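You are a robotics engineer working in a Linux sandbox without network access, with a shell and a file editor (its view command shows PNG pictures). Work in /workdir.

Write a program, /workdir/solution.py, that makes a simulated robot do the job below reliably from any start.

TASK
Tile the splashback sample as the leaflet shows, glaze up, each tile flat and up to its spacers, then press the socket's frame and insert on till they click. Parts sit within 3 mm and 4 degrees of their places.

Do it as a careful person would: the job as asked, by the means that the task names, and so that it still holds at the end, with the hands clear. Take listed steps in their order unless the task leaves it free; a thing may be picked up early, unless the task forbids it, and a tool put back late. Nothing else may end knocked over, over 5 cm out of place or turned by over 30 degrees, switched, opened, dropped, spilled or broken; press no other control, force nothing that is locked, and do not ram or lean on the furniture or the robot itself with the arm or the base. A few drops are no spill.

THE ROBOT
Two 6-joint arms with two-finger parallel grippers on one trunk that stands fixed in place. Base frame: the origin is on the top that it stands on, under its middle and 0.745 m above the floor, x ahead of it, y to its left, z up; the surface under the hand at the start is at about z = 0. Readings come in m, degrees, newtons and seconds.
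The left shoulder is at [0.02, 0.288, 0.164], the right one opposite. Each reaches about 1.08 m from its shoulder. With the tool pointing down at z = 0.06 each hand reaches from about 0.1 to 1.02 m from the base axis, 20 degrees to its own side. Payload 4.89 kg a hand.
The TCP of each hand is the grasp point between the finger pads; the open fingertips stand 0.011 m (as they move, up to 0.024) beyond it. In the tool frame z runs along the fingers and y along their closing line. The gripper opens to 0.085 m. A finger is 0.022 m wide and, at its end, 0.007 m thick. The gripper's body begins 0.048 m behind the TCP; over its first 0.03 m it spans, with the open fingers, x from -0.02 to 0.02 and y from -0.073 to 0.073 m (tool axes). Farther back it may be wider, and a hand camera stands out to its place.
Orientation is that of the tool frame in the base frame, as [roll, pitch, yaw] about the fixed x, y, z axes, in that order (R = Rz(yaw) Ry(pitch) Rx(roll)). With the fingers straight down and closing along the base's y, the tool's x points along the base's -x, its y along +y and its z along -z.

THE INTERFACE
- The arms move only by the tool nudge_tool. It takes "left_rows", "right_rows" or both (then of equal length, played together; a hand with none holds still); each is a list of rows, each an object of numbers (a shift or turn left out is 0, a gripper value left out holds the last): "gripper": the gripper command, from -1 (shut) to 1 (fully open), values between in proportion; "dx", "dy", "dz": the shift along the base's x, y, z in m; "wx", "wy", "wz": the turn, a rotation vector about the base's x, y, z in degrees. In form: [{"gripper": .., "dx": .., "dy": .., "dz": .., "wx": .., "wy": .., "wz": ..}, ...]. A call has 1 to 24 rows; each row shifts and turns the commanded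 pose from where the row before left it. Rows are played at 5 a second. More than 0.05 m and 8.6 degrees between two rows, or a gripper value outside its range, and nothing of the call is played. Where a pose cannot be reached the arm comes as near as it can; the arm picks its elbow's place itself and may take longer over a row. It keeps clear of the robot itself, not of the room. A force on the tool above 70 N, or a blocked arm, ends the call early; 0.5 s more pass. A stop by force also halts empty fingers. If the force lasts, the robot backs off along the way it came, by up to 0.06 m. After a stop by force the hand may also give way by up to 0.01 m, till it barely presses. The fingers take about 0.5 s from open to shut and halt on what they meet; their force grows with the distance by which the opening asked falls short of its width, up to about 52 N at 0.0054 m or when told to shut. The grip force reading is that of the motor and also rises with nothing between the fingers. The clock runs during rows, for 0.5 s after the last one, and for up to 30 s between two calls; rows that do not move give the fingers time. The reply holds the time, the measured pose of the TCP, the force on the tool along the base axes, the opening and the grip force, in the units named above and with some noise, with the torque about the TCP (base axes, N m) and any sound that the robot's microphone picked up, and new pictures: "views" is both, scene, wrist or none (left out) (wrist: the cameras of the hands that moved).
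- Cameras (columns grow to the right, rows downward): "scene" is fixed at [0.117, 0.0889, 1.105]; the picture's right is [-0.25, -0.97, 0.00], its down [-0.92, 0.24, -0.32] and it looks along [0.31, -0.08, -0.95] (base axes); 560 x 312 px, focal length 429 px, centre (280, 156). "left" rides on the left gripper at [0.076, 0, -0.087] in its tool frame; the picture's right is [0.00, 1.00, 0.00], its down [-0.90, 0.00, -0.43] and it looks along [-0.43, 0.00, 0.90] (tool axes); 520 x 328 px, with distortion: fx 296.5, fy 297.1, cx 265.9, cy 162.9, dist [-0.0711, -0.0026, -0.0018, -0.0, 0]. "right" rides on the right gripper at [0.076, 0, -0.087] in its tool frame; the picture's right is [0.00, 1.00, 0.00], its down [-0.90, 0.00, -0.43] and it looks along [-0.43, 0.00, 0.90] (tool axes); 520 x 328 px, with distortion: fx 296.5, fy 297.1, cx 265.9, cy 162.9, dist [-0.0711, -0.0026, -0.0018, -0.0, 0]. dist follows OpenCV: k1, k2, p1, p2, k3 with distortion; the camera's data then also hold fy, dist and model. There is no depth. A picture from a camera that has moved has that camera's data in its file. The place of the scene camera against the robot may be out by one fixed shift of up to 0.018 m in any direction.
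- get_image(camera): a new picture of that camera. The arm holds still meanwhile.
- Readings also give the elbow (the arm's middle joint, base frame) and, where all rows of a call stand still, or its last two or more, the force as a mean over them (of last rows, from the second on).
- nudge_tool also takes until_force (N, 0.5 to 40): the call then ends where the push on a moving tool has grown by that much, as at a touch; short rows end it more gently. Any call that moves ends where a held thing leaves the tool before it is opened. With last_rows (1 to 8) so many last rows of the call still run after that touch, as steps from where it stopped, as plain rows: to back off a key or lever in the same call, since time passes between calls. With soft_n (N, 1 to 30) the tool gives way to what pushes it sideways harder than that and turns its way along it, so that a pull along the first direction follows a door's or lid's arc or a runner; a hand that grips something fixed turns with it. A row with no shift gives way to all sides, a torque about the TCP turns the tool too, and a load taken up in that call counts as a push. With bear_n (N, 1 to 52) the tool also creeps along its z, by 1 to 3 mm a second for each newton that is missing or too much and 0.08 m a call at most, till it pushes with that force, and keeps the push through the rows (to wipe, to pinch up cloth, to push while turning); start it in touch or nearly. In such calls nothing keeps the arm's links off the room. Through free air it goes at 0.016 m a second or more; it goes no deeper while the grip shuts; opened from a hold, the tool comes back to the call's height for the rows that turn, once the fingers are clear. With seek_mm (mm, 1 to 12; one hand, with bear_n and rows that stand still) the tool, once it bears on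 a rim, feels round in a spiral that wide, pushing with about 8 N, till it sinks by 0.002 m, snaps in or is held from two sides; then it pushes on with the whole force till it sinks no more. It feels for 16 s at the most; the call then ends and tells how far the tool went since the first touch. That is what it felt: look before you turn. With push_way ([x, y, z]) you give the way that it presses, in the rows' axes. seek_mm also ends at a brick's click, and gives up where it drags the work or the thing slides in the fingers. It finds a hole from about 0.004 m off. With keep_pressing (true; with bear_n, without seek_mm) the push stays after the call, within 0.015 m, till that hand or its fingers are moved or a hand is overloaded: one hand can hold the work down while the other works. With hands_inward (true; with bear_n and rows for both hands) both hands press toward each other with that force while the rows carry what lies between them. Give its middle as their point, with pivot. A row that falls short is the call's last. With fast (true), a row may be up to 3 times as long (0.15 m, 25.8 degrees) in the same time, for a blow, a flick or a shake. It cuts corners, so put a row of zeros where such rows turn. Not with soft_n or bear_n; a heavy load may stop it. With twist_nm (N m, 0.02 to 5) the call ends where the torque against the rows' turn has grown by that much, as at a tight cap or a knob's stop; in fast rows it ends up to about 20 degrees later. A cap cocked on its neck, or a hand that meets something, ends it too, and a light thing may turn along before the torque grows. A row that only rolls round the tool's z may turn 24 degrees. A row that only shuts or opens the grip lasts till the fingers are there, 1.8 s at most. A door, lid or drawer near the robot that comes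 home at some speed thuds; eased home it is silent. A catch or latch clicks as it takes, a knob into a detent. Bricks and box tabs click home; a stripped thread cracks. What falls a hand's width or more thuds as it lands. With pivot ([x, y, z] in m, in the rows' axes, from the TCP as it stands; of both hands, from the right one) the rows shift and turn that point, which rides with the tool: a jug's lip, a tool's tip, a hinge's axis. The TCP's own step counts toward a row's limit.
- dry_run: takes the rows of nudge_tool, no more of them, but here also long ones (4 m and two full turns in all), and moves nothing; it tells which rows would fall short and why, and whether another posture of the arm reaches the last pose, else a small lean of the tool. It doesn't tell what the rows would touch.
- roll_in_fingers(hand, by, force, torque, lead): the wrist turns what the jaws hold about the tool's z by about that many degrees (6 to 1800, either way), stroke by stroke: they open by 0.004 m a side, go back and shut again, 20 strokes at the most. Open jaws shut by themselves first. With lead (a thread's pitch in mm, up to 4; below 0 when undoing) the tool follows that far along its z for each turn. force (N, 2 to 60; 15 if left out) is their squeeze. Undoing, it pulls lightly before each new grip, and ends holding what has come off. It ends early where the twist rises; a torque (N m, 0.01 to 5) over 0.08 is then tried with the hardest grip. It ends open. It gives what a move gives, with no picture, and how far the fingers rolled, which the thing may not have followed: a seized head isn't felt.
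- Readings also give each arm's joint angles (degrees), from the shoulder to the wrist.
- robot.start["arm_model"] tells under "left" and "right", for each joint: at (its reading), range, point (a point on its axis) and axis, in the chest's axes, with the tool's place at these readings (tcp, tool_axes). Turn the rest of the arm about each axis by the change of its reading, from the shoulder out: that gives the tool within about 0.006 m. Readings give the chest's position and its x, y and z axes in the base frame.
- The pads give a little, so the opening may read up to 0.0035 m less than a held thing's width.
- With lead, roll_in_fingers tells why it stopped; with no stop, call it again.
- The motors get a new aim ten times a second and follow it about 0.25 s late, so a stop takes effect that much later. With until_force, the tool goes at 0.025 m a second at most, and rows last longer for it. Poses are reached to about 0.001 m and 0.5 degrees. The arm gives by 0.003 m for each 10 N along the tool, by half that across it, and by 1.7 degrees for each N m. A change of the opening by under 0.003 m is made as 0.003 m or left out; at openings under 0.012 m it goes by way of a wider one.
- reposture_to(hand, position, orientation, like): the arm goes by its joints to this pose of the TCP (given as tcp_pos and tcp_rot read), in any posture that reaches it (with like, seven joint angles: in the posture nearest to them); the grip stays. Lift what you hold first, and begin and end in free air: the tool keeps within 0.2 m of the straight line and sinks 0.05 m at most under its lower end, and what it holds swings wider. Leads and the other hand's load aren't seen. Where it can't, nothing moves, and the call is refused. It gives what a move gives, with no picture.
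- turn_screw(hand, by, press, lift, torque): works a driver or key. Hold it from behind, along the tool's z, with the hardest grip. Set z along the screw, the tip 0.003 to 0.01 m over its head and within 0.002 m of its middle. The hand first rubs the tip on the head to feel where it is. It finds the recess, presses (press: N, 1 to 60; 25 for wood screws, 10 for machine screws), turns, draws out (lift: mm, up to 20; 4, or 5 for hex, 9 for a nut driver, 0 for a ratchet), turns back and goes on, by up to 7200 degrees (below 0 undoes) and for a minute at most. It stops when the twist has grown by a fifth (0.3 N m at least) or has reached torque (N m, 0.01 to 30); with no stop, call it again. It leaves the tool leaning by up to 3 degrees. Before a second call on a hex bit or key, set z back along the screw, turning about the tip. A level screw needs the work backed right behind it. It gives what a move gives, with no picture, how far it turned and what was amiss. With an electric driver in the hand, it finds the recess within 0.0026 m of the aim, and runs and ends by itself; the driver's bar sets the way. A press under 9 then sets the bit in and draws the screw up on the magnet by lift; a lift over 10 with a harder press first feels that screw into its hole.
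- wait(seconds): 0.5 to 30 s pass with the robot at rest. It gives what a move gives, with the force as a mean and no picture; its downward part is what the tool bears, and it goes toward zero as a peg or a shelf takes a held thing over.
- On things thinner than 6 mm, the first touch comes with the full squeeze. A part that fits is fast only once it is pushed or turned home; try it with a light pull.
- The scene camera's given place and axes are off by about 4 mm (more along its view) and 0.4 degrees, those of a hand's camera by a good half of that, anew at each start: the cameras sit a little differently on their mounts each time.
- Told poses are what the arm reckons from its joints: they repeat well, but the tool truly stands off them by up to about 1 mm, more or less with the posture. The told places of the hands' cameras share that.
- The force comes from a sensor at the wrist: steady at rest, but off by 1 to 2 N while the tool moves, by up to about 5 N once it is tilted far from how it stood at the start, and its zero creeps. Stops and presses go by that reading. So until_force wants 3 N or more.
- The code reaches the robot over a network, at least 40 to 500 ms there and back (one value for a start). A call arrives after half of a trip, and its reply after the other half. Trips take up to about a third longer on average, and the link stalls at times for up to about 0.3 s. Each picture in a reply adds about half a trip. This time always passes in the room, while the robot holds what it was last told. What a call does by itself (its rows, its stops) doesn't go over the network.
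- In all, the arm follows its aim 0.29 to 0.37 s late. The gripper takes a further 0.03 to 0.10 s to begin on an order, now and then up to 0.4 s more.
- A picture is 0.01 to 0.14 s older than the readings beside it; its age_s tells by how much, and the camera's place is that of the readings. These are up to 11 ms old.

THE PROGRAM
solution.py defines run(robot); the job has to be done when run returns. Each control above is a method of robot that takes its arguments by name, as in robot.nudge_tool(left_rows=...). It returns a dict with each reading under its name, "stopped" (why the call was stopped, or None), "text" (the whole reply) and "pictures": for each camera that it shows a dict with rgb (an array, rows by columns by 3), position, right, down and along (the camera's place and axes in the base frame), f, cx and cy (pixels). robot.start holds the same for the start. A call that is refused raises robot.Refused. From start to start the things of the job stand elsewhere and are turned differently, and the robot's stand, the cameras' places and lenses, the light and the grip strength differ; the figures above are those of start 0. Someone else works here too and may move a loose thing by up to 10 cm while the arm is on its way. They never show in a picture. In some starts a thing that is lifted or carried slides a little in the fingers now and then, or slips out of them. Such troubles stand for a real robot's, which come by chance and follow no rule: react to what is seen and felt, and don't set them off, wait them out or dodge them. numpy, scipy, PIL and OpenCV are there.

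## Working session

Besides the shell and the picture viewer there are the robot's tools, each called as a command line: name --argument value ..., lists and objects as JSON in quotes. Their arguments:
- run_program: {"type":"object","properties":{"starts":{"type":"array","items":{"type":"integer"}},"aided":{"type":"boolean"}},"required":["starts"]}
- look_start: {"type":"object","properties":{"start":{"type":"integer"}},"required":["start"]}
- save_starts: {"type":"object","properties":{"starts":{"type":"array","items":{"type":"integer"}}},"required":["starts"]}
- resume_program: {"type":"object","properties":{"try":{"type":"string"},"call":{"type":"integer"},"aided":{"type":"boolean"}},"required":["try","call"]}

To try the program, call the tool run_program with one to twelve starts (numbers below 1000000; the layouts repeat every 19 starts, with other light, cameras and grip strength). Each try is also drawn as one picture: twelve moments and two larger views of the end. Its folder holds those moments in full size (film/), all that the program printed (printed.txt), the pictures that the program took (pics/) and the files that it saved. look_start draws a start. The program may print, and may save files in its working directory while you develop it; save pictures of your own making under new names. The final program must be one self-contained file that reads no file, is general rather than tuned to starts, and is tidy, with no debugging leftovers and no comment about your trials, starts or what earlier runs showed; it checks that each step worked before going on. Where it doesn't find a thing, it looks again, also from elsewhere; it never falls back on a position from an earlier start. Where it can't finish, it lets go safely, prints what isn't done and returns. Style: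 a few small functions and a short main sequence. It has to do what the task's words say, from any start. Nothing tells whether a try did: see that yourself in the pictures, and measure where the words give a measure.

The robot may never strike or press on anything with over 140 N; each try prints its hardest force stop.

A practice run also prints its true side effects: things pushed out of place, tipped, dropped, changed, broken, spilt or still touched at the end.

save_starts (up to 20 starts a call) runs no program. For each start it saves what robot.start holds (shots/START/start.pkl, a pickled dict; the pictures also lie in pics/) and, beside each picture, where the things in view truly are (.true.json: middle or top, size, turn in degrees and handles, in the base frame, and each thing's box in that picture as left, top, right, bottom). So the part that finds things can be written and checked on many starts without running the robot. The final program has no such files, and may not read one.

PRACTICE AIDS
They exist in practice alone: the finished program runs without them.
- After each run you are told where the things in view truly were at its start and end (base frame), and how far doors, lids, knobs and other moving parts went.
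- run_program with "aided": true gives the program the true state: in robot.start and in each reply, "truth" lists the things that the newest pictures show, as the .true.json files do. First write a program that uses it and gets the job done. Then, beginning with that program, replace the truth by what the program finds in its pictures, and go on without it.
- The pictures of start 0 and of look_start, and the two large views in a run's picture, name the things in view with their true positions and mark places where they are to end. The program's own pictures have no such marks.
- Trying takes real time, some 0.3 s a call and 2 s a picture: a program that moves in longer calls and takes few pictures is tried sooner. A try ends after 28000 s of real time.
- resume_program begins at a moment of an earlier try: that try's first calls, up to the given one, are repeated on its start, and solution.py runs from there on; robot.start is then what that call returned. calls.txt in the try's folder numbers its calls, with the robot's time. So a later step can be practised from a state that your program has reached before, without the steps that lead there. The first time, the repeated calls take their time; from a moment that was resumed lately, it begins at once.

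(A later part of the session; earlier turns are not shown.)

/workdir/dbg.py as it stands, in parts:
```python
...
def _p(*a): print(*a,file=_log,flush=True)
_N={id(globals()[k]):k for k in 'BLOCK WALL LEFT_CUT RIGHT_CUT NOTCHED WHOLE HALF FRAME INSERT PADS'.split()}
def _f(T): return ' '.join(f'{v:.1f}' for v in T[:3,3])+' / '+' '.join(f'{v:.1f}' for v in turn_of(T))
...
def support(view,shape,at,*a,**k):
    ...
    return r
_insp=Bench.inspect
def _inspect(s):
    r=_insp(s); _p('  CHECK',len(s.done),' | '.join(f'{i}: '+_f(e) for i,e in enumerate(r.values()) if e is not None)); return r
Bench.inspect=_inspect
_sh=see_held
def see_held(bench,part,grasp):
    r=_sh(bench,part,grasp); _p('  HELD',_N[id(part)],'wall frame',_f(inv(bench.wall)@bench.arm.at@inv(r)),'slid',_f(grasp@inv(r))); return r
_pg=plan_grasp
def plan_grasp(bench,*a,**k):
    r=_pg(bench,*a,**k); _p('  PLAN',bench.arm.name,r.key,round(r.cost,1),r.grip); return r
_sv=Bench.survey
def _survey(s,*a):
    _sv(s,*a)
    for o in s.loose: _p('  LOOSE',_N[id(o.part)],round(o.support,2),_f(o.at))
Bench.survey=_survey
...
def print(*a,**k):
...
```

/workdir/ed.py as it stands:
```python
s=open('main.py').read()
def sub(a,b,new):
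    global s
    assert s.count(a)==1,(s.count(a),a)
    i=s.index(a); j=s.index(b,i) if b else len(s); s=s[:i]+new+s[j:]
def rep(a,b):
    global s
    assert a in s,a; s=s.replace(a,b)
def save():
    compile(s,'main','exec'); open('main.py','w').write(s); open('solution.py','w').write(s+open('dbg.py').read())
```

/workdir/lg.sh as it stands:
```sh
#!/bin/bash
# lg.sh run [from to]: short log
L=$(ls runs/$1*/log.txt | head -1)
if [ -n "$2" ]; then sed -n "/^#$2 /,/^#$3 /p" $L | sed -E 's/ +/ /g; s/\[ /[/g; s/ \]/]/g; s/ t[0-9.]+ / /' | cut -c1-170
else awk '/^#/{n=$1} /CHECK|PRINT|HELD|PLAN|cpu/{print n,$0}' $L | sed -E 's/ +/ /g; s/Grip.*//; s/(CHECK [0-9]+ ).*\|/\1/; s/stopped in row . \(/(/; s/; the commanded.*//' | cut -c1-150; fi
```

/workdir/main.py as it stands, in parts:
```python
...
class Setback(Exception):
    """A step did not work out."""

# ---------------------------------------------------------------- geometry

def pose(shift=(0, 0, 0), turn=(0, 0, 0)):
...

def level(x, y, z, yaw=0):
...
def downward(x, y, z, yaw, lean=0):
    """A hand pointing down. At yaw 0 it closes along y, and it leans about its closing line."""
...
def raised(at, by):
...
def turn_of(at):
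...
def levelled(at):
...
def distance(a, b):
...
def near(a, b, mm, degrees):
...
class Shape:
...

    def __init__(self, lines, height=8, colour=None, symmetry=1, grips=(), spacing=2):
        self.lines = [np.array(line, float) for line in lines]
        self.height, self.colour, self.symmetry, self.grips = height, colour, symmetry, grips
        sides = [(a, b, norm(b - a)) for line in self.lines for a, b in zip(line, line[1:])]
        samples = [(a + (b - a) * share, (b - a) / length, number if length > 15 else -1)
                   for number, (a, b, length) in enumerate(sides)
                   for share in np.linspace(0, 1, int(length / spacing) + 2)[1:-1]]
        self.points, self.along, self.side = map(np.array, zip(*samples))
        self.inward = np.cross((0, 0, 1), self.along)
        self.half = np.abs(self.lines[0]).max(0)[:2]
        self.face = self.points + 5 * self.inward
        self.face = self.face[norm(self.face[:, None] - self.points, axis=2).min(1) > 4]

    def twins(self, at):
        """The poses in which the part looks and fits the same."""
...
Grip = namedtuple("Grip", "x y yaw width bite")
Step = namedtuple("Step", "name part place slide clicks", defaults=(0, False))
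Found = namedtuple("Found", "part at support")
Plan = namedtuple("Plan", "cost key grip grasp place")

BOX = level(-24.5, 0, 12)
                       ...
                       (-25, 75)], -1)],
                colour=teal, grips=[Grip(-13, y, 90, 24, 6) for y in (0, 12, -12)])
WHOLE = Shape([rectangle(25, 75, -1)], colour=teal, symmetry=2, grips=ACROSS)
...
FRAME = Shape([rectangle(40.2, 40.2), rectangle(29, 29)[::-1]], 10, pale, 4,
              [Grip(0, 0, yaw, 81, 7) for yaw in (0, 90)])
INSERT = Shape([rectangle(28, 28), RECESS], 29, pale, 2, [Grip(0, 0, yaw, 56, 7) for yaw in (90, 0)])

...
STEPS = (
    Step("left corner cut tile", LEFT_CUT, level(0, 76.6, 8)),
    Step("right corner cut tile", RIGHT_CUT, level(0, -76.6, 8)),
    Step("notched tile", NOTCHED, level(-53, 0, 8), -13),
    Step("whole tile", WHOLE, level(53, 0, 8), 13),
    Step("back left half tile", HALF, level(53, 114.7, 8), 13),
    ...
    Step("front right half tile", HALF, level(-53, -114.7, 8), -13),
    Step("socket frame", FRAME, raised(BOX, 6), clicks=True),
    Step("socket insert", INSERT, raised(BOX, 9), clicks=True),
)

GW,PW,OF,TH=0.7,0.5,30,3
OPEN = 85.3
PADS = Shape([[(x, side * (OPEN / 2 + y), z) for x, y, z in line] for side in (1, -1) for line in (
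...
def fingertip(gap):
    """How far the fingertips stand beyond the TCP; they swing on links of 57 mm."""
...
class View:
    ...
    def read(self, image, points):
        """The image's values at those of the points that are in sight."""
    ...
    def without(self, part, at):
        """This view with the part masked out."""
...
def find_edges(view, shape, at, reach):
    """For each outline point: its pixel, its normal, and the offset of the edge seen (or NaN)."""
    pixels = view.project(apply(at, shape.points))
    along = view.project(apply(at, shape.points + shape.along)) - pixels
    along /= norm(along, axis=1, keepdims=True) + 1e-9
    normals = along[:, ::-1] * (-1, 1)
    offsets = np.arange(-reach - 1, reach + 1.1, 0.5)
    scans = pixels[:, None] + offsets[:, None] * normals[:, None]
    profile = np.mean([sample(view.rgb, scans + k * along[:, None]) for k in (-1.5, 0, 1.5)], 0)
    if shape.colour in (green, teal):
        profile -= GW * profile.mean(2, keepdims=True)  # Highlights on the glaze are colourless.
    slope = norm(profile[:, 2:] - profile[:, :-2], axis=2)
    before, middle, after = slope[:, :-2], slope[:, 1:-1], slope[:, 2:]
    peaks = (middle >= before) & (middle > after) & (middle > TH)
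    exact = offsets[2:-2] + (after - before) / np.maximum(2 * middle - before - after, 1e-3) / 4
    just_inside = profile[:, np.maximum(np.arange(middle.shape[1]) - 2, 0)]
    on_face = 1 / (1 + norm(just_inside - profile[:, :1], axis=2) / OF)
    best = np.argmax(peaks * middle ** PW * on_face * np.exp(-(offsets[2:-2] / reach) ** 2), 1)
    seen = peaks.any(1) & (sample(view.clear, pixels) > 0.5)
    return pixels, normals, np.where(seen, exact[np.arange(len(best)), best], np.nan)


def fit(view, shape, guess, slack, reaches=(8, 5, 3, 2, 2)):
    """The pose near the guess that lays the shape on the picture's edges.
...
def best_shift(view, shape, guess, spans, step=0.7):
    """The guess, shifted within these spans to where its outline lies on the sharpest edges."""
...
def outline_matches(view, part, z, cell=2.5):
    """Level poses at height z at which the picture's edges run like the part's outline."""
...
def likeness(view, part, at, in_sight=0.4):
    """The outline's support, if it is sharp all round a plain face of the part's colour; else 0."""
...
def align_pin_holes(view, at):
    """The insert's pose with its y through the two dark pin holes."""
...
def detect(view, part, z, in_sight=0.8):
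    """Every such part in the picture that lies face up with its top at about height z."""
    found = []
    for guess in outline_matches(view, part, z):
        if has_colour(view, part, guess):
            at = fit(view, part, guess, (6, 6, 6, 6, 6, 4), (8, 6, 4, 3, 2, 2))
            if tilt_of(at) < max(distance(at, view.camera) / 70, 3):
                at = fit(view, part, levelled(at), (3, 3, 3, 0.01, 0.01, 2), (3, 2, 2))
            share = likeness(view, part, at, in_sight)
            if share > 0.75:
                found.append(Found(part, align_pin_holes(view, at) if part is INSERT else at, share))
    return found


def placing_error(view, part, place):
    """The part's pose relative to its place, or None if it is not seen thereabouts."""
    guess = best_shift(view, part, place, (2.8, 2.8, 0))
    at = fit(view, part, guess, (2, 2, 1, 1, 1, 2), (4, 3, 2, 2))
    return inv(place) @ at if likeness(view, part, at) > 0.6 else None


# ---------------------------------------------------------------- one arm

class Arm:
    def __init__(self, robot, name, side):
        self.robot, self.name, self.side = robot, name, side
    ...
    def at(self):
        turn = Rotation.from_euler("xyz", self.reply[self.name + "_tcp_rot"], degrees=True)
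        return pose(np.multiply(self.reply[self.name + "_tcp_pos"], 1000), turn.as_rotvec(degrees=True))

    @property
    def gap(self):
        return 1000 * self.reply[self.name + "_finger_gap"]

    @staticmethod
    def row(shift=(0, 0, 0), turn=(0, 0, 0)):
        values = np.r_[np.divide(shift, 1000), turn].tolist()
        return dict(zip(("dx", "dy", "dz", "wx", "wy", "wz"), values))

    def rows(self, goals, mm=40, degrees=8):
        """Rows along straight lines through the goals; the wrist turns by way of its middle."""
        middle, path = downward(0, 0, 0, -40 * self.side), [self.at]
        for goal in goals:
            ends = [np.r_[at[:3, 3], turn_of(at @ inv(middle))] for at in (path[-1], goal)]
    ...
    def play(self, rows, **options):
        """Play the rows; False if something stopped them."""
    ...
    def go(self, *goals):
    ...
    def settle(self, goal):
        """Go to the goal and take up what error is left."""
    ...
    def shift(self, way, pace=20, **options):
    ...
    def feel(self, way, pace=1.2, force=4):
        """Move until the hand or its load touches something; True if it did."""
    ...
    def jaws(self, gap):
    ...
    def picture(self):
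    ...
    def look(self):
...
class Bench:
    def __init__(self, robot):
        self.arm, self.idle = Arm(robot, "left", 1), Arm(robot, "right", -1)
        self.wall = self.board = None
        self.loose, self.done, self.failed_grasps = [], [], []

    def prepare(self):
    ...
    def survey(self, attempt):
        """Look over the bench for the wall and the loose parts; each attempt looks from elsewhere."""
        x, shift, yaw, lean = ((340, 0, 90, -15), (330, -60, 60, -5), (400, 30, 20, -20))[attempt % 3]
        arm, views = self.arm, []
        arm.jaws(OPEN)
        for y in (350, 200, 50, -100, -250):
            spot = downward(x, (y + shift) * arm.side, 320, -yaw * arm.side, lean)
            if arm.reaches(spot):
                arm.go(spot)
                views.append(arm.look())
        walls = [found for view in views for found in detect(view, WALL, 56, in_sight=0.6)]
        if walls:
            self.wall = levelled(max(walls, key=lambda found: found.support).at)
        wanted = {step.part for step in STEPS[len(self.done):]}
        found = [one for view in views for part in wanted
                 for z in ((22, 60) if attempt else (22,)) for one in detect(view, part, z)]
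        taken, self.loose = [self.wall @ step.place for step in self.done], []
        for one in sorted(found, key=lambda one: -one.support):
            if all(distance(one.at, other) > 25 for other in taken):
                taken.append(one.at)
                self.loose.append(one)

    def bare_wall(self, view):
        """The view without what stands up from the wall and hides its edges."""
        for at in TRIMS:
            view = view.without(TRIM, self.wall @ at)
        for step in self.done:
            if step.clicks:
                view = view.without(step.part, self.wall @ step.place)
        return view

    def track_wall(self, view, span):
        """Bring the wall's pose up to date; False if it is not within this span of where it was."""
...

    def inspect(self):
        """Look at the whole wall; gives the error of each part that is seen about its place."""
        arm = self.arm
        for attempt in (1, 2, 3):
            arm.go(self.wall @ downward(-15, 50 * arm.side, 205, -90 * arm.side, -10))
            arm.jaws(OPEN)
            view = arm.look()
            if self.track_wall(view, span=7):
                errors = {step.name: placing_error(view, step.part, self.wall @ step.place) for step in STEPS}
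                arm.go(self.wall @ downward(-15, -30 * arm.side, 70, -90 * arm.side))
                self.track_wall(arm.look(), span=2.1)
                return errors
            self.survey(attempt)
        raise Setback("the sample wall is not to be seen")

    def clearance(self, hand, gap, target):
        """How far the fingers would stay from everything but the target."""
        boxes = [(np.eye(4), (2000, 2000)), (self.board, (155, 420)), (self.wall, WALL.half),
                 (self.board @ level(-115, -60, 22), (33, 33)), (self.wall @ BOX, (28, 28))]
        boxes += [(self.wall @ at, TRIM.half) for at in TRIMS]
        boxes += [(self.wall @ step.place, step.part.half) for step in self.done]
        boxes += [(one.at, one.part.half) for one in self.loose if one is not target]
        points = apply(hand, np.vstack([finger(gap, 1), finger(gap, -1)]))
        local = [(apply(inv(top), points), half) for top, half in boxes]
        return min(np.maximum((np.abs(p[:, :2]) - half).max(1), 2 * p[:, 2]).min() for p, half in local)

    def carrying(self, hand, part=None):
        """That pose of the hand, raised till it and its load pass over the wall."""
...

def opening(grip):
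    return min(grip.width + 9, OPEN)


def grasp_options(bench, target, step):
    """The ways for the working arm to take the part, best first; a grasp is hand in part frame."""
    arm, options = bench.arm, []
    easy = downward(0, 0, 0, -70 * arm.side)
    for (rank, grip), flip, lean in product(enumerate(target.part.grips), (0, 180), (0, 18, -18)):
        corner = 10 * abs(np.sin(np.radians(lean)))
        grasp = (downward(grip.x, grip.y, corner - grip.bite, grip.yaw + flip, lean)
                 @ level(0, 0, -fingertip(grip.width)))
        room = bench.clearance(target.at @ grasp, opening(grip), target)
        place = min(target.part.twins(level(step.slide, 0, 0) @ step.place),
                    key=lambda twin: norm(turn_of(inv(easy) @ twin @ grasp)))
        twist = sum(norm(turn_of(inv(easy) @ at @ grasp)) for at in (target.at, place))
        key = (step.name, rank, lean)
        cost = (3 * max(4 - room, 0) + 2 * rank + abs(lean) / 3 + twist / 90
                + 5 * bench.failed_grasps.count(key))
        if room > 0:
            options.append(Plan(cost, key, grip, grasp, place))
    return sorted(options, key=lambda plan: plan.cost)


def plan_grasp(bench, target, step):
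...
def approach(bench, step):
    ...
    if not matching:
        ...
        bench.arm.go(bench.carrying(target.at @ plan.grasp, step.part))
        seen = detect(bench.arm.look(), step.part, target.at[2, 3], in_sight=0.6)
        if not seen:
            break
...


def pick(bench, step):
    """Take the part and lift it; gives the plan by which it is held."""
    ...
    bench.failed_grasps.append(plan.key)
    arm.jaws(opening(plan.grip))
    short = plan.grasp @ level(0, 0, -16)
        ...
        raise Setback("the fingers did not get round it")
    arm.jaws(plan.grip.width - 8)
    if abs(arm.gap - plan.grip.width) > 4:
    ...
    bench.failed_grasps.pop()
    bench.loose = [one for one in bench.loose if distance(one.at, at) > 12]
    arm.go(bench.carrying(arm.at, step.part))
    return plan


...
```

```bash
cd /workdir && awk '/^#/{n=$1} /TRUE (right corner|whole)/{print n,$0}' runs/011_start0/log.txt; ./lg.sh 011 113 115; ./lg.sh 011 295 297;  ./lg.sh 011 320 324; ./lg.sh 011 383 391; sed -n '/^#410 /,/^#414 /p' runs/011_start0/log.txt | grep LOOSE; grep -B3 -A3 "^#161 \|^#229 " runs/011_start0/log.txt | cut -c1-130
```

```text
#5    TRUE right corner cut tile (0.475, -0.245, 0.02) -90.0 0
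#5    TRUE whole tile (0.39, 0.365, 0.02) -90.0 0
#167    TRUE right corner cut tile (0.477, -0.244, 0.02) -90.0 0
#197    TRUE right corner cut tile (0.428, -0.017, 0.086) -91.0 0
#201    TRUE right corner cut tile (0.428, -0.018, 0.06) -90.0 0
#204    TRUE right corner cut tile (0.428, -0.016, 0.061) -90.0 1
#209    TRUE right corner cut tile (0.428, -0.016, 0.06) -90.0 0
#376    TRUE whole tile (0.494, 0.06, 0.086) -90.0 0
#382    TRUE whole tile (0.494, 0.059, 0.061) -90.0 0
#393    TRUE whole tile (0.489, 0.059, 0.06) -90.0 0
#113 go<approach<pick r9 [463.1 -222.8 105.4] [172.1 4.2 -88.1] F [0.3 -0.2 0.1] g 85.3 0.1 
#114 get_image look<approach<pick
PRINT right corner cut tile: it is no longer where it was seen
#115 jaws<let_go r2 [463.2 -222.7 105.5] [172.1 4.2 -88.] F [0. -0.5 0.6] g 85.3 0.0 
#295 go<approach<pick l9 [387.2 338.2 105.3] [-166.7 1.5 89.9] F [-0.4 -0.1 -0.5] g 85.3 0.1 
#296 get_image look<approach<pick
PRINT whole tile: it is no longer where it was seen
#297 jaws<let_go l2 [387.4 338. 105.4] [-166.6 1.4 89.9] F [-0.3 0. -0.3] g 85.3 0.0 
#320 dry l every row is in reach
 PLAN left ('whole tile', 1, 0) 2.4 Grip(x=0, y=15, yaw=90, width=50, bite=6)
#321 go<approach<pick l5 [371.2 170.6 105.1] [175.7 -6.9 91.8] F [-0.9 -0.2 1.] g 85.3 0.0 
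#322 get_image look<approach<pick
 see detect<approach WHOLE 0.77 at 374.2 139.5 64.3 / -2.9 -1.8 0.4
#323 go<park<swap_arms<plan_grasp l24 [185.1 812.4 329.8] [-180. -0.2 -129.3] F [0.3 -0.2 0.5] g 85.3 0.0 
#324 go<park<swap_arms<plan_grasp l14 [-270.3 681.5 329.6] [180. -0.4 -59.8] F [0. 0.7 -0.1] g 85.3 0.0 
#383 jaws<lay l2 [494. 57.9 78.5] [179.9 -1. 89.8] F [1.1 1. 0.] g 54.0 0.1 
#384 lay l2 [493.7 58.3 98.3] [179.8 -1. 89.8] F [0.6 1.2 -0.3] g 54.0 0.1 
#385 jaws<slide_home l2 [493.6 58.3 98.3] [179.9 -1. 89.8] F [0.8 1.3 -0.2] g 0.0 37.8 
#386 go<settle<slide_home l2 [529.7 59.5 97.4] [-179.9 0. 89.8] F [-1. 1.9 0.4] g 0.0 37.9 
#387 feel<slide_home l6 {'until_force': 5} [529.3 59.4 82.1] [-179.9 0. 89.7] F [-0.1 0.7 0.] g 0.0 38.4 
#388 feel<slide_home l22 {'until_force': 5} [521.7 58.7 81.8] [-179.9 0. 89.7] F [-0.8 1.4 -0.3] g 0.0 37.4 STOP row 11 (left hand): touch the 
#389 slide_home l1 [524.9 58.9 81.9] [-179.9 0. 89.8] F [-0.2 1.2 0.1] g 0.0 38.5 
#390 slide_home l2 [525.7 58.7 101.8] [180. 0. 89.7] F [0. 1.8 -0.7] g 0.0 38.2 
#391 go<inspect l7 [411.8 110.4 260.4] [-179.9 -9.8 89.7] F [0.6 1.3 -0.1] g 0.0 37.9 
  LOOSE HALF 1.0 303.4 309.0 22.1 / -0.0 -0.0 0.0
  LOOSE HALF 1.0 303.5 419.3 22.9 / -0.0 0.0 -0.0
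  LOOSE FRAME 1.0 254.4 133.2 17.9 / -0.0 -0.0 9.6
  LOOSE WHOLE 1.0 489.5 58.6 60.3 / -0.0 0.0 -0.3
  LOOSE HALF 1.0 304.1 -188.1 27.5 / -0.0 -0.0 -0.0
  LOOSE INSERT 1.0 206.1 -74.2 30.9 / -0.7 -13.4 -1.8
  LOOSE HALF 1.0 304.1 -299.0 26.1 / 0.0 0.0 -0.2
  LOOSE WHOLE 0.8 501.5 61.8 30.1 / -1.0 -11.0 -0.6
#158 t234.2 settle<pick r2  [ 474.8 -241.7   54.8] [-180.     0.2  -89.9] F [-0.1  0.   0. ] g 59.2 0.0  
#159 t236.6 feel<pick r8 {'until_force': 5} [ 475.1 -241.7   39.2] [-180.     0.2  -89.9] F [0.  0.3 0.6] g 59.2 0.0  
#160 t238.6 jaws<pick r2  [ 475.2 -241.8   39.4] [-180.     0.2  -89.9] F [-1.2 -1.1  4. ] g 50.0 50.7  
#161 t239.8 go<pick r3  [ 474.7 -241.6  105.7] [-179.9    0.2  -89.9] F [-0.1  0.  -0.3] g 42.4 0.0 STOP row 3 (right hand): the h
PRINT right corner cut tile: stopped in row 3 (right hand): the held thing left the tool; the commanded pose is now the measured o
#162 t241.0 jaws<let_go r2  [ 474.5 -241.6  105.6] [-179.8    0.2  -89.9] F [-0.2 -0.1  0.1] g 47.2 0.1  
#163 t242.4 let_go r3  [ 475.2 -241.7  150.1] [-179.8    0.2  -89.9] F [-0.5  0.  -0.2] g 47.2 0.1  
--
#226 t334.6 settle<pick r2  [ 377.6 -244.7   59. ] [-179.8    0.1  -90. ] F [-0.3 -0.4  0.5] g 32.8 0.2  
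#227 t337.0 feel<pick r8 {'until_force': 5} [ 378.  -244.6   42.8] [-179.8    0.1  -90. ] F [-0.8  0.   0.6] g 32.8 0.0  
#228 t339.0 jaws<pick r2  [ 377.9 -244.7   42.8] [179.7   0.1 -90. ] F [-0.7  0.   0.5] g 23.9 50.8  
#229 t340.4 go<pick r3  [ 377.9 -244.7  105.9] [179.7   0.1 -90. ] F [ 0.2 -0.1 -0.6] g 16.0 0.2 STOP row 3 (right hand): the held
PRINT notched tile: stopped in row 3 (right hand): the held thing left the tool; the commanded pose is now the measured one
#230 t342.0 jaws<let_go r2  [ 378.  -244.6  105.9] [179.8   0.2 -90. ] F [-0.2 -0.4 -0.2] g 20.9 0.1  
#231 t343.4 let_go r3  [ 377.4 -244.7  150.2] [179.8   0.2 -90. ] F [ 0.1  0.  -0.3] g 20.9 0.1  
```

```bash
cd /workdir && python3 - <<'EOF'
from ed import *
sub('    just_inside =','    seen = peaks','''    best = np.argmax(peaks * middle * np.exp(-(offsets[2:-2] / reach) ** 2), 1)
''')
rep('GW * profile','0.8 * profile'); rep('(middle > TH)','(middle > 3)'); rep('GW,PW,OF,TH=0.7,0.5,30,3\n','')
save()
EOF
cat main.py > solution.py; cat >> solution.py <<'EOF'
def run(robot):
    b=Bench(robot); b.arm,b.idle=b.idle,b.arm; a=b.arm; W=level(428,60,56)
    def tr(): a.picture()
    a.go(W@downward(61,0,70,90)); a.jaws(30)
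    for force,way in ((5,(0,4,0)),(10,(0,4,0)),(20,(-4,-4,0))):
        a.settle(W@downward(61,0,8+fingertip(30)+5,90)); a.feel((0,0,-9))
        a.play([a.row()]*3,bear_n=force); print(a.reply['text'][:200].replace('\n','|'))
        a.shift(way,0.6,bear_n=force); a.shift((0,0,15)); tr()
    a.settle(W@downward(57,3,8+fingertip(30)+5,90)); a.feel((0,0,-9))
    a.play([a.row()]*2+[a.row(turn=(0,0,0.5))]*6,bear_n=10); a.shift((0,0,15)); tr()
    a.settle(W@downward(0,-90,8+fingertip(30)+15,90)); a.feel((0,0,-19))
    a.play([a.row()]*10,bear_n=25); print(a.reply['text'][:300].replace('\n','|')); a.shift((0,0,15)); tr()
    a.feel((0,0,-19)); a.shift((0,-2,0),0.4,bear_n=10); a.shift((0,0,15)); tr()
EOF
cat dbg.py >> solution.py; tail -3 runs/011_start0/calls.txt
```

```text
476 751.5 s nudge_tool
477 752.7 s nudge_tool
478 753.7 s nudge_tool
```

resume_program --try "011_start0" --call 427 --aided true

```text
start 0: the program ran to its end; ended at 730 s after 45 calls; force stops 0; side effects: none; picture: runs/012_start0/film.png
truly, at the start (base frame, m): sample wall block middle [0.428, 0.06, 0.04], turned -90.0 degrees; left corner cut tile middle [0.475, 0.365, 0.02], turned -90.0 degrees; right corner cut tile middle [0.475, -0.245, 0.02], turned -90.0 degrees; whole tile middle [0.39, 0.365, 0.02], turned -90.0 degrees; notched tile middle [0.39, -0.245, 0.02], turned -90.0 degrees; half tile middle [0.305, 0.42, 0.02], turned -90.0 degrees; half tile middle [0.305, 0.31, 0.02], turned -90.0 degrees; half tile middle [0.305, -0.19, 0.02], turned -90.0 degrees; half tile middle [0.305, -0.3, 0.02], turned -90.0 degrees; socket frame middle [0.256, 0.134, 0.014], turned -80.0 degrees; socket insert middle [0.211, -0.074, 0.019], turned -92.0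 degrees; splashback leaflet middle [0.649, 0.097, 0.133], turned -89.0 degrees; tiling kit board middle [0.385, 0.06, 0.016], turned -90.0 degrees
truly, at the end (base frame, m): sample wall block middle [0.428, 0.06, 0.04], turned -90.0 degrees; left corner cut tile middle [0.428, 0.136, 0.06], turned -90.0 degrees; right corner cut tile middle [0.428, -0.016, 0.06], turned -90.0 degrees; whole tile middle [0.49, 0.065, 0.06], turned -90.0 degrees; notched tile middle [0.376, 0.059, 0.06], turned -90.0 degrees; half tile middle [0.305, 0.42, 0.02], turned -90.0 degrees; half tile middle [0.305, 0.31, 0.02], turned -90.0 degrees; half tile middle [0.305, -0.19, 0.02], turned -90.0 degrees; half tile middle [0.305, -0.3, 0.02], turned -90.0 degrees; socket frame middle [0.256, 0.134, 0.014], turned -80.0 degrees; socket insert middle [0.211, -0.074, 0.019], turned -91.0 degrees; tiling kit board middle [0.385, 0.06, 0.016], turned -90.0 degrees; splashback leaflet middle [0.649, 0.097, 0.133], turned -89.0 degrees
time: 680.3|left_tcp_pos: [-0.2704, 0.6814, 0.3301]|left_tcp_rot: [-180.0, 0.2, -60.2]|left_force: [0.4, 1.1, 0.2]|left_mean force: [0.54, 1.13, 0.08]|left_moment: [-0.17, 0.04, -0.03]|left_finger_gap
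time: 692.3|left_tcp_pos: [-0.2704, 0.6814, 0.33]|left_tcp_rot: [-180.0, 0.2, -60.2]|left_force: [0.4, 1.2, 0.0]|left_mean force: [0.66, 1.06, 0.06]|left_moment: [-0.17, 0.04, -0.04]|left_finger_gap: 
time: 703.0|left_tcp_pos: [-0.2704, 0.6814, 0.33]|left_tcp_rot: [-180.0, 0.2, -60.2]|left_force: [0.6, 1.3, 0.2]|left_mean force: [0.5, 1.09, 0.11]|left_moment: [-0.19, 0.06, -0.03]|left_finger_gap: 0
time: 723.2|left_tcp_pos: [-0.2705, 0.6814, 0.33]|left_tcp_rot: [-180.0, 0.2, -60.2]|left_force: [0.4, 1.0, -0.1]|left_mean force: [0.45, 1.04, 0.01]|left_moment: [-0.16, 0.03, -0.04]|left_finger_gap: 0.0853|left_grasp_force: 0.1|left_joint angles: [-160.3, -12.7, 0.0, 103.7, 91.1, 89.8, -40.5]|left
```

```bash
cd /workdir && grep -E "bear_n|feel|TRUE (whole|right)" runs/012_start0/log.txt | sed -E 's/ +/ /g' | cut -c1-260
```

```text
#9 t679.0 feel r8 {'until_force': 4} [488.4 59.7 87.5] [179.9 -0.1 -89.8] F [-1.1 -0.5 0.4] g 30.0 0.1 STOP row 8 (right hand): touch the 
#10 t680.3 <module><_run_code r3 {'bear_n': 5} [488.5 59.6 87.4] [180. 0. -89.8] F [-2.4 -1.5 7. ] g 30.0 0.2 
#11 t682.5 <module> r7 {'bear_n': 5} [489.2 63.8 87.6] [180. -0.1 -89.8] F [-1.1 -3.3 4.4] g 30.0 0.1 
 TRUE right corner cut tile (0.428, -0.016, 0.06) -90.0 0
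 TRUE whole tile (0.49, 0.063, 0.06) -90.0 0
#18 t691.0 feel r8 {'until_force': 4} [488.8 59.7 87.4] [179.9 -0.1 -90.2] F [-0.3 -0.5 -0.1] g 30.0 0.1 STOP row 8 (right hand): touch the 
#19 t692.3 <module><_run_code r3 {'bear_n': 10} [489.2 59.8 87.2] [179.9 0. -90.2] F [-2.9 -2.7 11.6] g 30.4 1.3 
#20 t694.5 <module> r7 {'bear_n': 10} [489.9 63.1 87.4] [-180. -0.1 -90.2] F [-1.1 -6.4 11.2] g 30.0 1.2 
 TRUE whole tile (0.491, 0.066, 0.06) -90.0 0
#26 t701.6 feel r8 {'until_force': 4} [488.8 60. 87.4] [-179.8 0.2 -89.9] F [-0.6 -0.4 0.7] g 30.0 0.4 STOP row 8 (right hand): touch the 
#27 t703.0 <module><_run_code r3 {'bear_n': 20} [489.1 60.1 87.2] [-179.9 0.1 -89.9] F [-4. -3.7 20.2] g 30.4 2.5 
#28 t705.8 <module> r10 {'bear_n': 20} [486.9 59.3 87.2] [-179.2 0.7 -89.9] F [ 2.5 8.5 19.1] g 30.8 3.9 
 TRUE whole tile (0.49, 0.065, 0.06) -90.0 0
#32 t710.4 feel r8 {'until_force': 4} [485.2 62.9 87.5] [179.9 -0.1 -89.9] F [-0.4 -0.6 0.3] g 30.0 0.0 STOP row 8 (right hand): touch the 
#33 t712.8 <module><_run_code r8 {'bear_n': 10} [485.7 63.4 87.4] [180. 0. -87.4] F [-2.7 -1.4 11.6] g 30.0 1.3 
#38 t720.5 feel r16 {'until_force': 4} [427.9 -29.6 87.4] [180. -0.1 -89.8] F [-0.7 -0.1 1.1] g 30.0 0.2 STOP row 15 (right hand): touch th 
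#39 t723.2 <module><_run_code r10 {'bear_n': 25} [428.4 -29.6 87.1] [179.9 0. -89.8] F [-5.5 -4.3 25.1] g 30.8 4.1 
#42 t726.6 feel r16 {'until_force': 4} [428.5 -29.4 87.6] [180. -0.1 -89.8] F [-0.6 -0.4 0.6] g 30.0 0.2 STOP row 7 (right hand): touch the 
#43 t728.5 <module> r6 {'bear_n': 10} [428.6 -29.6 87.5] [-179.9 0.2 -89.8] F [-1.1 3.8 8.9] g 30.0 0.1 
```

```bash
cd /workdir && python3 - <<'EOF'
from ed import *
rep('Found = namedtuple("Found", "part at support")','Found = namedtuple("Found", "part at score")')
rep('Plan = namedtuple("Plan", "cost key grip grasp place")','Plan = namedtuple("Plan", "cost key width opening grasp place")')
sub('            share = likeness(view, part, at, in_sight)','# ------','''            share = likeness(view, part, at, in_sight)
            if share > 0.75:
                at = align_pin_holes(view, at) if part is INSERT else at
                found.append(Found(part, at, share - distance(at, view.camera) / 3000))
    return found


def find_near(view, part, place):
    """The part's pose, if it lies flat on this place or not far off it; else None."""
    guesses = [twin for at in outline_matches(view, part, place[2, 3]) for twin in part.twins(at)]
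    fits = [fit(view, part, best_shift(view, part, guess, (2.1, 2.1, 0)), (2, 2, 0.5, 0.5, 0.5, 3), (4, 3, 2, 2))
            for guess in [place] + guesses if near(guess, place, 25, 20)]
    at = max(fits, key=lambda at: likeness(view, part, at))
    return at if likeness(view, part, at) > 0.7 else None


''')
sub('        wanted = {step','    def bare_wall','''        self.loose = self.find_loose(views, [step.part for step in STEPS[len(self.done):]], (22, 64))

    def find_loose(self, views, wanted, heights, in_sight=0.8):
        """The likeliest sightings of the wanted parts, leaving out those already laid."""
        found = [one for view, part, z in product(views, set(wanted), heights)
                 for one in detect(view, part, z, in_sight)]
        taken, loose = [Found(step.part, self.wall @ step.place, 1) for step in self.done], []
        for one in sorted(found, key=lambda one: -one.score):
            clash = any(distance(one.at, other.at) < 20 for other in loose) or any(
                one.part is other.part and distance(one.at, other.at) < 7 for other in taken)
            if not clash and sum(other.part is one.part for other in loose) < wanted.count(one.part):
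                loose.append(one)
        return loose

''')
sub('    def inspect(self)','    def clearance','''    def inspect(self):
        """Look at the whole wall to see what lies on it, then at its box from close by to aim."""
        arm = self.arm
        for attempt in (1, 2, 3):
            arm.go(self.wall @ downward(-15, 50 * arm.side, 205, -90 * arm.side, -10))
            arm.jaws(OPEN)
            view = arm.look()
            if self.track_wall(view, span=7):
                break
            self.survey(attempt)
        else:
            raise Setback("the sample wall is not to be seen")
        self.laid = {}
        for step in reversed(STEPS[:len(self.done) + 1]):
            at = find_near(view, step.part, self.wall @ step.place)
            if at is not None:
                self.laid[step.name] = inv(self.wall) @ at
                view = view.without(step.part, at) if step.clicks else view
        arm.go(self.wall @ downward(-15, -30 * arm.side, 75, -90 * arm.side))
        self.track_wall(arm.look(), span=2.1)

''')
rep('for one in self.loose if one is not target]','for one in self.loose if distance(one.at, target.at) > 20]')
sub('def opening(grip)','def plan_grasp','''def grasp_options(bench, target, step):
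    """The ways for the working arm to take the part, best first; a grasp is hand in part frame."""
    easy, options = downward(0, 0, 0, -70 * bench.arm.side), []
    for (rank, grip), flip, lean, spare in product(enumerate(target.part.grips), (0, 180), (0, 18, -18), (9, 4)):
        corner, opening = 10 * abs(np.sin(np.radians(lean))), min(grip.width + spare, OPEN)
        grasp = (downward(grip.x, grip.y, corner - grip.bite, grip.yaw + flip, lean)
                 @ level(0, 0, -fingertip(grip.width)))
        room = bench.clearance(target.at @ grasp, opening, target)
        place = min(target.part.twins(level(step.slide, 0, 0) @ step.place),
                    key=lambda twin: norm(turn_of(inv(easy) @ twin @ grasp)))
        twist = sum(norm(turn_of(inv(easy) @ at @ grasp)) for at in (target.at, place))
        key = (step.name, rank, lean)
        cost = (3 * max(4 - min(room, spare / 2), 0) + 2 * rank + abs(lean) / 3 + twist / 90
                + 5 * bench.failed_grasps.count(key))
        if room > 0:
            options.append(Plan(cost, key, grip.width, opening, grasp, place))
    return sorted(options, key=lambda plan: plan.cost)


''')
rep('''        seen = detect(bench.arm.look(), step.part, target.at[2, 3], in_sight=0.6)
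''','''        seen = bench.find_loose([bench.arm.look()], [step.part] * len(matching), (target.at[2, 3], 22), 0.6)
''')
rep('arm.jaws(opening(plan.grip))','arm.jaws(plan.opening)'); rep('plan.grip.width','plan.width')
rep('''if distance(one.at, at) > 12]
''','''if distance(one.at, at) > 20]
    if not arm.shift((0, 0, 15), pace=4):
        raise Setback(arm.reply["stopped"])
''')
sub('def see_held',None,'''def see_held(arm, part, grasp):
    """Measure how the part sits in the fingers, where it can slide and swivel between the pads."""
    view, expected = arm.look(), arm.at @ inv(grasp)

    def fitted(guess, swivel):
        slack = np.abs(grasp[:3, :3]) @ np.array([(3, 0.5, 1.5), (0.1, swivel, 0.5)]).T
        return fit(view, part, guess, slack.T.ravel())

    at = max((fitted(arm.at @ pose((slid, 0, 0), (0, swivel, 0)) @ inv(grasp), 2)
              for swivel in (0, 6, -6) for slid in (0, 2, -2, 4, -4, 7, -7, 10, -10)),
             key=lambda at: support(view, part, at))
    if support(view, part, at) < 0.55:
        raise Setback("it no longer sits well in the fingers")
    if near(at, expected, 15, 2.2):
        at = fitted(level(*at[:3, 3] - expected[:3, 3]) @ expected, 0.02)
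    return inv(at) @ arm.at


def lay(bench, step, plan):
    """Lower the part onto its place and let go once it is down; gives where it then lies."""
    arm, place = bench.arm, bench.wall @ plan.place
    arm.go(bench.carrying(place @ plan.grasp, step.part))
    grasp = see_held(arm, step.part, plan.grasp)
    for _ in range(4):
        goal = place @ grasp
        arm.settle(raised(goal, arm.at[2, 3] - goal[2, 3] + 3))
        arm.feel((0, 0, goal[2, 3] - arm.at[2, 3] - 3))
        if arm.at[2, 3] - goal[2, 3] > step.proud and arm.holds():
            arm.play([arm.row()] * 3, bear_n=8, seek_mm=3)
        grasp = see_held(arm, step.part, grasp)
        at = arm.at @ inv(grasp)
        if norm((at - place)[:2, 3]) < 2.5 and (at - place)[2, 3] < step.proud:
            arm.jaws(plan.width + 4)
            arm.shift((0, 0, 20))
            return at
    raise Setback("it does not go down into its place")


def rest_on(arm, part, at):
    """Set both fingertips lightly on the part; gives the hand's pose in the part's frame."""
    x, gap = part.rest
    arm.jaws(gap)
    hands = [twin @ downward(x, 0, fingertip(gap), yaw) for twin in part.twins(at) for yaw in (0, 180)]
    hand = min(hands, key=lambda hand: norm(turn_of(inv(downward(0, 0, 0, -55 * arm.side)) @ hand)))
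    arm.go(raised(hand, max(arm.at[2, 3] - hand[2, 3], 15)))
    arm.settle(raised(hand, 15))
    if not arm.feel((0, 0, -22), pace=1.5):
        raise Setback("the fingers do not find it")
    return inv(at) @ arm.at


def drag(arm, part, at, to):
    """Slide the part under two fingertips."""
    goal = to @ rest_on(arm, part, at)
    for _ in range(2):
        rows = arm.rows([raised(goal, arm.at[2, 3] - goal[2, 3])], mm=1.2, degrees=1)
        arm.play([arm.row()] * 2 + rows + [arm.row()], bear_n=6)
    arm.shift((0, 0, 20))


def slide_home(bench, step, at):
    """Bed the tile and slide it up to its spacers."""
    beyond = level(-np.sign(step.slide), 0, 0)
    drag(bench.arm, step.part, levelled(at), min(step.part.twins(bench.wall @ beyond @ step.place), key=lambda twin: norm(turn_of(inv(at) @ twin))))


def press_home(bench, step, at):
    """Press on the part, harder each time, until it clicks."""
    arm = bench.arm
    rest_on(arm, step.part, levelled(at))
    for force in (15, 30, 50):
        arm.play([arm.row()] * 8, bear_n=force)
        if "click" in arm.reply["text"]:
            break
    arm.shift((0, 0, 30))


def let_go(arm):
    """Set down whatever is in the hand, open it and rise clear."""
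    if arm.holds():
        arm.feel((0, 0, -arm.at[2, 3]), pace=3)
    if arm.gap > 5:
        arm.jaws(arm.gap + 5)
    arm.shift((0, 0, max(150 - arm.at[2, 3], 0)))


def install(bench, step):
    """Do one of the leaflet's steps; after a setback, look round and try again."""
    for attempt in range(8):
        try:
            if step.name in bench.laid:
                at = bench.wall @ bench.laid[step.name]
            else:
                if attempt:
                    bench.survey(attempt - 1)
                at = lay(bench, step, pick(bench, step))
            (press_home if step.clicks else slide_home)(bench, step, at)
        except Setback as setback:
            print(f"{step.name}: {setback}")
            let_go(bench.arm)
        bench.inspect()
        if step.name in bench.laid and near(bench.laid[step.name], step.place, 2, 2):
            return
    raise Setback(f"gave up on the {step.name}")


def run(robot):
    bench = Bench(robot)
    try:
        bench.prepare()
        for step in STEPS:
            install(bench, step)
            bench.done.append(step)
    except (Setback, robot.Refused) as trouble:
        print(f"Stopped: {trouble}")
        let_go(bench.arm)
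    left = [step.name for step in STEPS[len(bench.done):]]
    print("Not done: " + ", ".join(left) if left else "The sample is tiled and the socket is on.")
''')
rep('"name part place slide clicks", defaults=(0, False)','"name part place slide clicks proud", defaults=(0, False, 1.8)')
rep('raised(BOX, 6), clicks=True','raised(BOX, 6), clicks=True, proud=3'); rep('raised(BOX, 9), clicks=True','raised(BOX, 9), clicks=True, proud=9')
rep('symmetry=1, grips=(), spacing=2','symmetry=1, grips=(), rest=(0, 30), spacing=2')
rep('''        sides = [(a, b''','''        self.rest = rest
        sides = [(a, b''')
rep("for y in (0, 12, -12)])","for y in (0, 12, -12)], rest=(-13, 30))")
rep("for yaw in (0, 90)])","for yaw in (0, 90)], rest=(0, 63))"); rep("for yaw in (90, 0)])","for yaw in (90, 0)], rest=(0, 39))")
rep('''    @staticmethod
    def row''','''    def holds(self):
        return self.gap > 5 and self.reply[self.name + "_grasp_force"] > 15

    @staticmethod
    def row''')
rep("self.loose, self.done, self.failed_grasps = [], [], []","self.loose, self.laid, self.done, self.failed_grasps = [], {}, [], []")
d=open('dbg.py').read()
i=d.index('def _inspect'); j=d.index('_pg=plan_grasp')
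d=d[:i]+'''def _inspect(s):
    _insp(s); _p('  CHECK',len(s.done),' | '.join(f'{i}: '+(_f(inv(t.place)@s.laid[t.name]) if t.name in s.laid else 'unseen') for i,t in enumerate(STEPS[:len(s.done)+1])))
Bench.inspect=_inspect
_sh=see_held
def _see(arm,part,grasp):
    r=_sh(arm,part,grasp); _p('  HELD',_N[id(part)],_f(inv(_S['b'].wall)@arm.at@inv(r)),'slid',_f(grasp@inv(r))); return r
see_held=_see
'''+d[j:]
d=d.replace("round(r.cost,1),r.grip","round(r.cost,1),r.opening").replace("o.support","o.score").replace("    _sv(s,*a)\n","    _S['b']=s; _sv(s,*a)\n").replace("'_lk',","'_lk','_see',")
open('dbg.py','w').write(d)
save()
EOF
```

```text
(no output)
```

run_program --starts '[1]' --aided true

```text
start 1: the program crashed; ended at 42 s after 34 calls; force stops 0; side effects: none; picture: runs/013_start1/film.png
truly, at the start (base frame, m): sample wall block middle [0.428, 0.06, 0.04], turned -90.0 degrees; left corner cut tile middle [0.475, 0.365, 0.02], turned -90.0 degrees; right corner cut tile middle [0.475, -0.245, 0.02], turned -90.0 degrees; whole tile middle [0.39, 0.365, 0.02], turned -90.0 degrees; notched tile middle [0.39, -0.245, 0.02], turned -90.0 degrees; half tile middle [0.305, 0.42, 0.02], turned -90.0 degrees; half tile middle [0.305, 0.31, 0.02], turned -90.0 degrees; half tile middle [0.305, -0.19, 0.02], turned -90.0 degrees; half tile middle [0.305, -0.3, 0.02], turned -90.0 degrees; socket frame middle [0.197, -0.138, 0.011], turned 51.0 degrees; socket insert middle [0.208, 0.112, 0.019], turned 175.0 degrees; splashback leaflet middle [0.647, 0.043, 0.133], turned -90.0 degrees; tiling kit board middle [0.385, 0.06, 0.016], turned -90.0 degrees
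truly, at the end (base frame, m): sample wall block middle [0.428, 0.06, 0.04], turned -90.0 degrees; left corner cut tile middle [0.475, 0.365, 0.02], turned -90.0 degrees; right corner cut tile middle [0.475, -0.245, 0.02], turned -90.0 degrees; notched tile middle [0.39, -0.245, 0.02], turned -90.0 degrees; half tile middle [0.305, -0.19, 0.02], turned -90.0 degrees; half tile middle [0.305, -0.3, 0.02], turned -90.0 degrees; socket frame middle [0.197, -0.138, 0.011], turned 51.0 degrees; socket insert middle [0.208, 0.112, 0.019], turned 175.0 degrees; tiling kit board middle [0.385, 0.06, 0.016], turned -90.0 degrees
Traceback (most recent call last):
  File "solution.py", line 843, in run
    t=_time.process_time(); _run(_R(robot)); _p('cpu',_time.process_time()-t)
                            ~~~~^^^^^^^^^^^
  File "solution.py", line 770, in run
    bench.prepare()
    ~~~~~~~~~~~~~^^
  File "solution.py", line 476, in prepare
    self.survey(attempt)
    ~~~~~~~~~~~^^^^^^^^^
  File "solution.py", line 834, in _survey
    _S['b']=s; _sv(s,*a)
               ~~~^^^^^^
  File "solution.py", line 501, in survey
    self.wall = levelled(max(walls, key=lambda found: found.support).at)
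                         ~~~^^^^^^^^^^^^^^^^^^^^^^^^^^^^^^^^^^^^^^^^
  File "solution.py", line 501, in <lambda>
    self.wall = levelled(max(walls, key=lambda found: found.support).at)
                                                      ^^^^^^^^^^^^^
AttributeError: 'Found' object has no attribute 'support'
```

```bash
cd /workdir; ./lg.sh 013
```

```text
(no output)
```

```bash
cd /workdir && python3 - <<'EOF'
from ed import *
rep('found.support','found.score'); save()
EOF
python3 -m pyflakes main.py 2>&1 | head; grep -n "\.support\|plan\.grip\|in_place\|placing_error" main.py
```

```text
python3.13: No module named pyflakes
```

run_program --starts '[1,3]' --aided true

```text
start 1: the program ran to its end; ended at 1136 s after 650 calls; force stops 0; side effects: none; picture: runs/014_start1/film.png
truly, at the start (base frame, m): sample wall block middle [0.428, 0.06, 0.04], turned -90.0 degrees; left corner cut tile middle [0.475, 0.365, 0.02], turned -90.0 degrees; right corner cut tile middle [0.475, -0.245, 0.02], turned -90.0 degrees; whole tile middle [0.39, 0.365, 0.02], turned -90.0 degrees; notched tile middle [0.39, -0.245, 0.02], turned -90.0 degrees; half tile middle [0.305, 0.42, 0.02], turned -90.0 degrees; half tile middle [0.305, 0.31, 0.02], turned -90.0 degrees; half tile middle [0.305, -0.19, 0.02], turned -90.0 degrees; half tile middle [0.305, -0.3, 0.02], turned -90.0 degrees; socket frame middle [0.197, -0.138, 0.011], turned 51.0 degrees; socket insert middle [0.208, 0.112, 0.019], turned 175.0 degrees; splashback leaflet middle [0.647, 0.043, 0.133], turned -90.0 degrees; tiling kit board middle [0.385, 0.06, 0.016], turned -90.0 degrees
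truly, at the end (base frame, m): sample wall block middle [0.428, 0.06, 0.04], turned -90.0 degrees; left corner cut tile middle [0.428, 0.137, 0.06], turned -90.0 degrees; right corner cut tile middle [0.429, -0.016, 0.06], turned -90.0 degrees; whole tile middle [0.481, 0.06, 0.06], turned -90.0 degrees; notched tile middle [0.376, 0.059, 0.06], turned -90.0 degrees; half tile middle [0.375, 0.174, 0.06], turned -90.0 degrees; half tile middle [0.48, 0.175, 0.06], turned -90.0 degrees; half tile middle [0.48, -0.054, 0.06], turned -90.0 degrees; half tile middle [0.376, -0.054, 0.06], turned -90.0 degrees; socket frame middle [0.404, 0.06, 0.069], turned 0.0 degrees; socket insert middle [0.208, 0.113, 0.019], turned 176.0 degrees; tiling kit board middle [0.385, 0.06, 0.016], turned -90.0 degrees; splashback leaflet middle [0.647, 0.043, 0.133], turned -90.0 degrees
front left half tile: no hand can get at it
front right half tile: no hand can get at it
socket insert: it is not to be seen
socket insert: it is not to be seen
socket insert: it is not to be seen
socket insert: it is not to be seen
socket insert: it is not to be seen
socket insert: it is not to be seen
socket insert: it is not to be seen
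socket insert: it is not to be seen
Stopped: gave up on the socket insert
Not done: socket insert

start 3: the program ran to its end; ended at 870 s after 563 calls; force stops 1, the hardest at 70 N; side effects: none; picture: runs/014_start3/film.png
truly, at the start (base frame, m): sample wall block middle [0.406, 0.025, 0.04], turned -90.0 degrees; left corner cut tile middle [0.45, 0.33, 0.02], turned -90.0 degrees; right corner cut tile middle [0.455, -0.28, 0.02], turned -90.0 degrees; whole tile middle [0.365, 0.329, 0.02], turned -90.0 degrees; notched tile middle [0.37, -0.281, 0.02], turned -90.0 degrees; half tile middle [0.28, 0.384, 0.02], turned -90.0 degrees; half tile middle [0.281, 0.274, 0.02], turned -90.0 degrees; half tile middle [0.285, -0.226, 0.02], turned -90.0 degrees; half tile middle [0.286, -0.336, 0.02], turned -90.0 degrees; socket frame middle [0.238, 0.06, 0.014], turned 167.0 degrees; socket insert middle [0.222, -0.139, 0.024], turned -109.0 degrees; splashback leaflet middle [0.646, 0.108, 0.133], turned -87.0 degrees; tiling kit board middle [0.363, 0.024, 0.016], turned -90.0 degrees
truly, at the end (base frame, m): sample wall block middle [0.406, 0.025, 0.04], turned -90.0 degrees; left corner cut tile middle [0.405, 0.101, 0.06], turned -90.0 degrees; right corner cut tile middle [0.407, -0.052, 0.06], turned -90.0 degrees; whole tile middle [0.459, 0.026, 0.06], turned -90.0 degrees; notched tile middle [0.353, 0.023, 0.06], turned -89.0 degrees; half tile middle [0.353, 0.139, 0.06], turned -89.0 degrees; half tile middle [0.457, 0.14, 0.06], turned -89.0 degrees; half tile middle [0.459, -0.091, 0.06], turned -90.0 degrees; half tile middle [0.355, -0.091, 0.06], turned -90.0 degrees; socket frame middle [0.382, 0.024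, 0.069], turned 90.0 degrees; socket insert middle [0.382, 0.024, 0.063], turned -90.0 degrees; tiling kit board middle [0.363, 0.024, 0.016], turned -90.0 degrees; splashback leaflet middle [0.646, 0.108, 0.133], turned -87.0 degrees
notched tile: stopped in row 6 (right hand): the held thing left the tool; the commanded pose is now the measured one
notched tile: stopped in row 2 (right hand): the held thing left the tool; the commanded pose is now the measured one
whole tile: stopped in row 10 (left hand): the held thing left the tool; the commanded pose is now the measured one
socket insert: it is no longer where it was seen
socket insert: it is no longer where it was seen
The sample is tiled and the socket is on.
```

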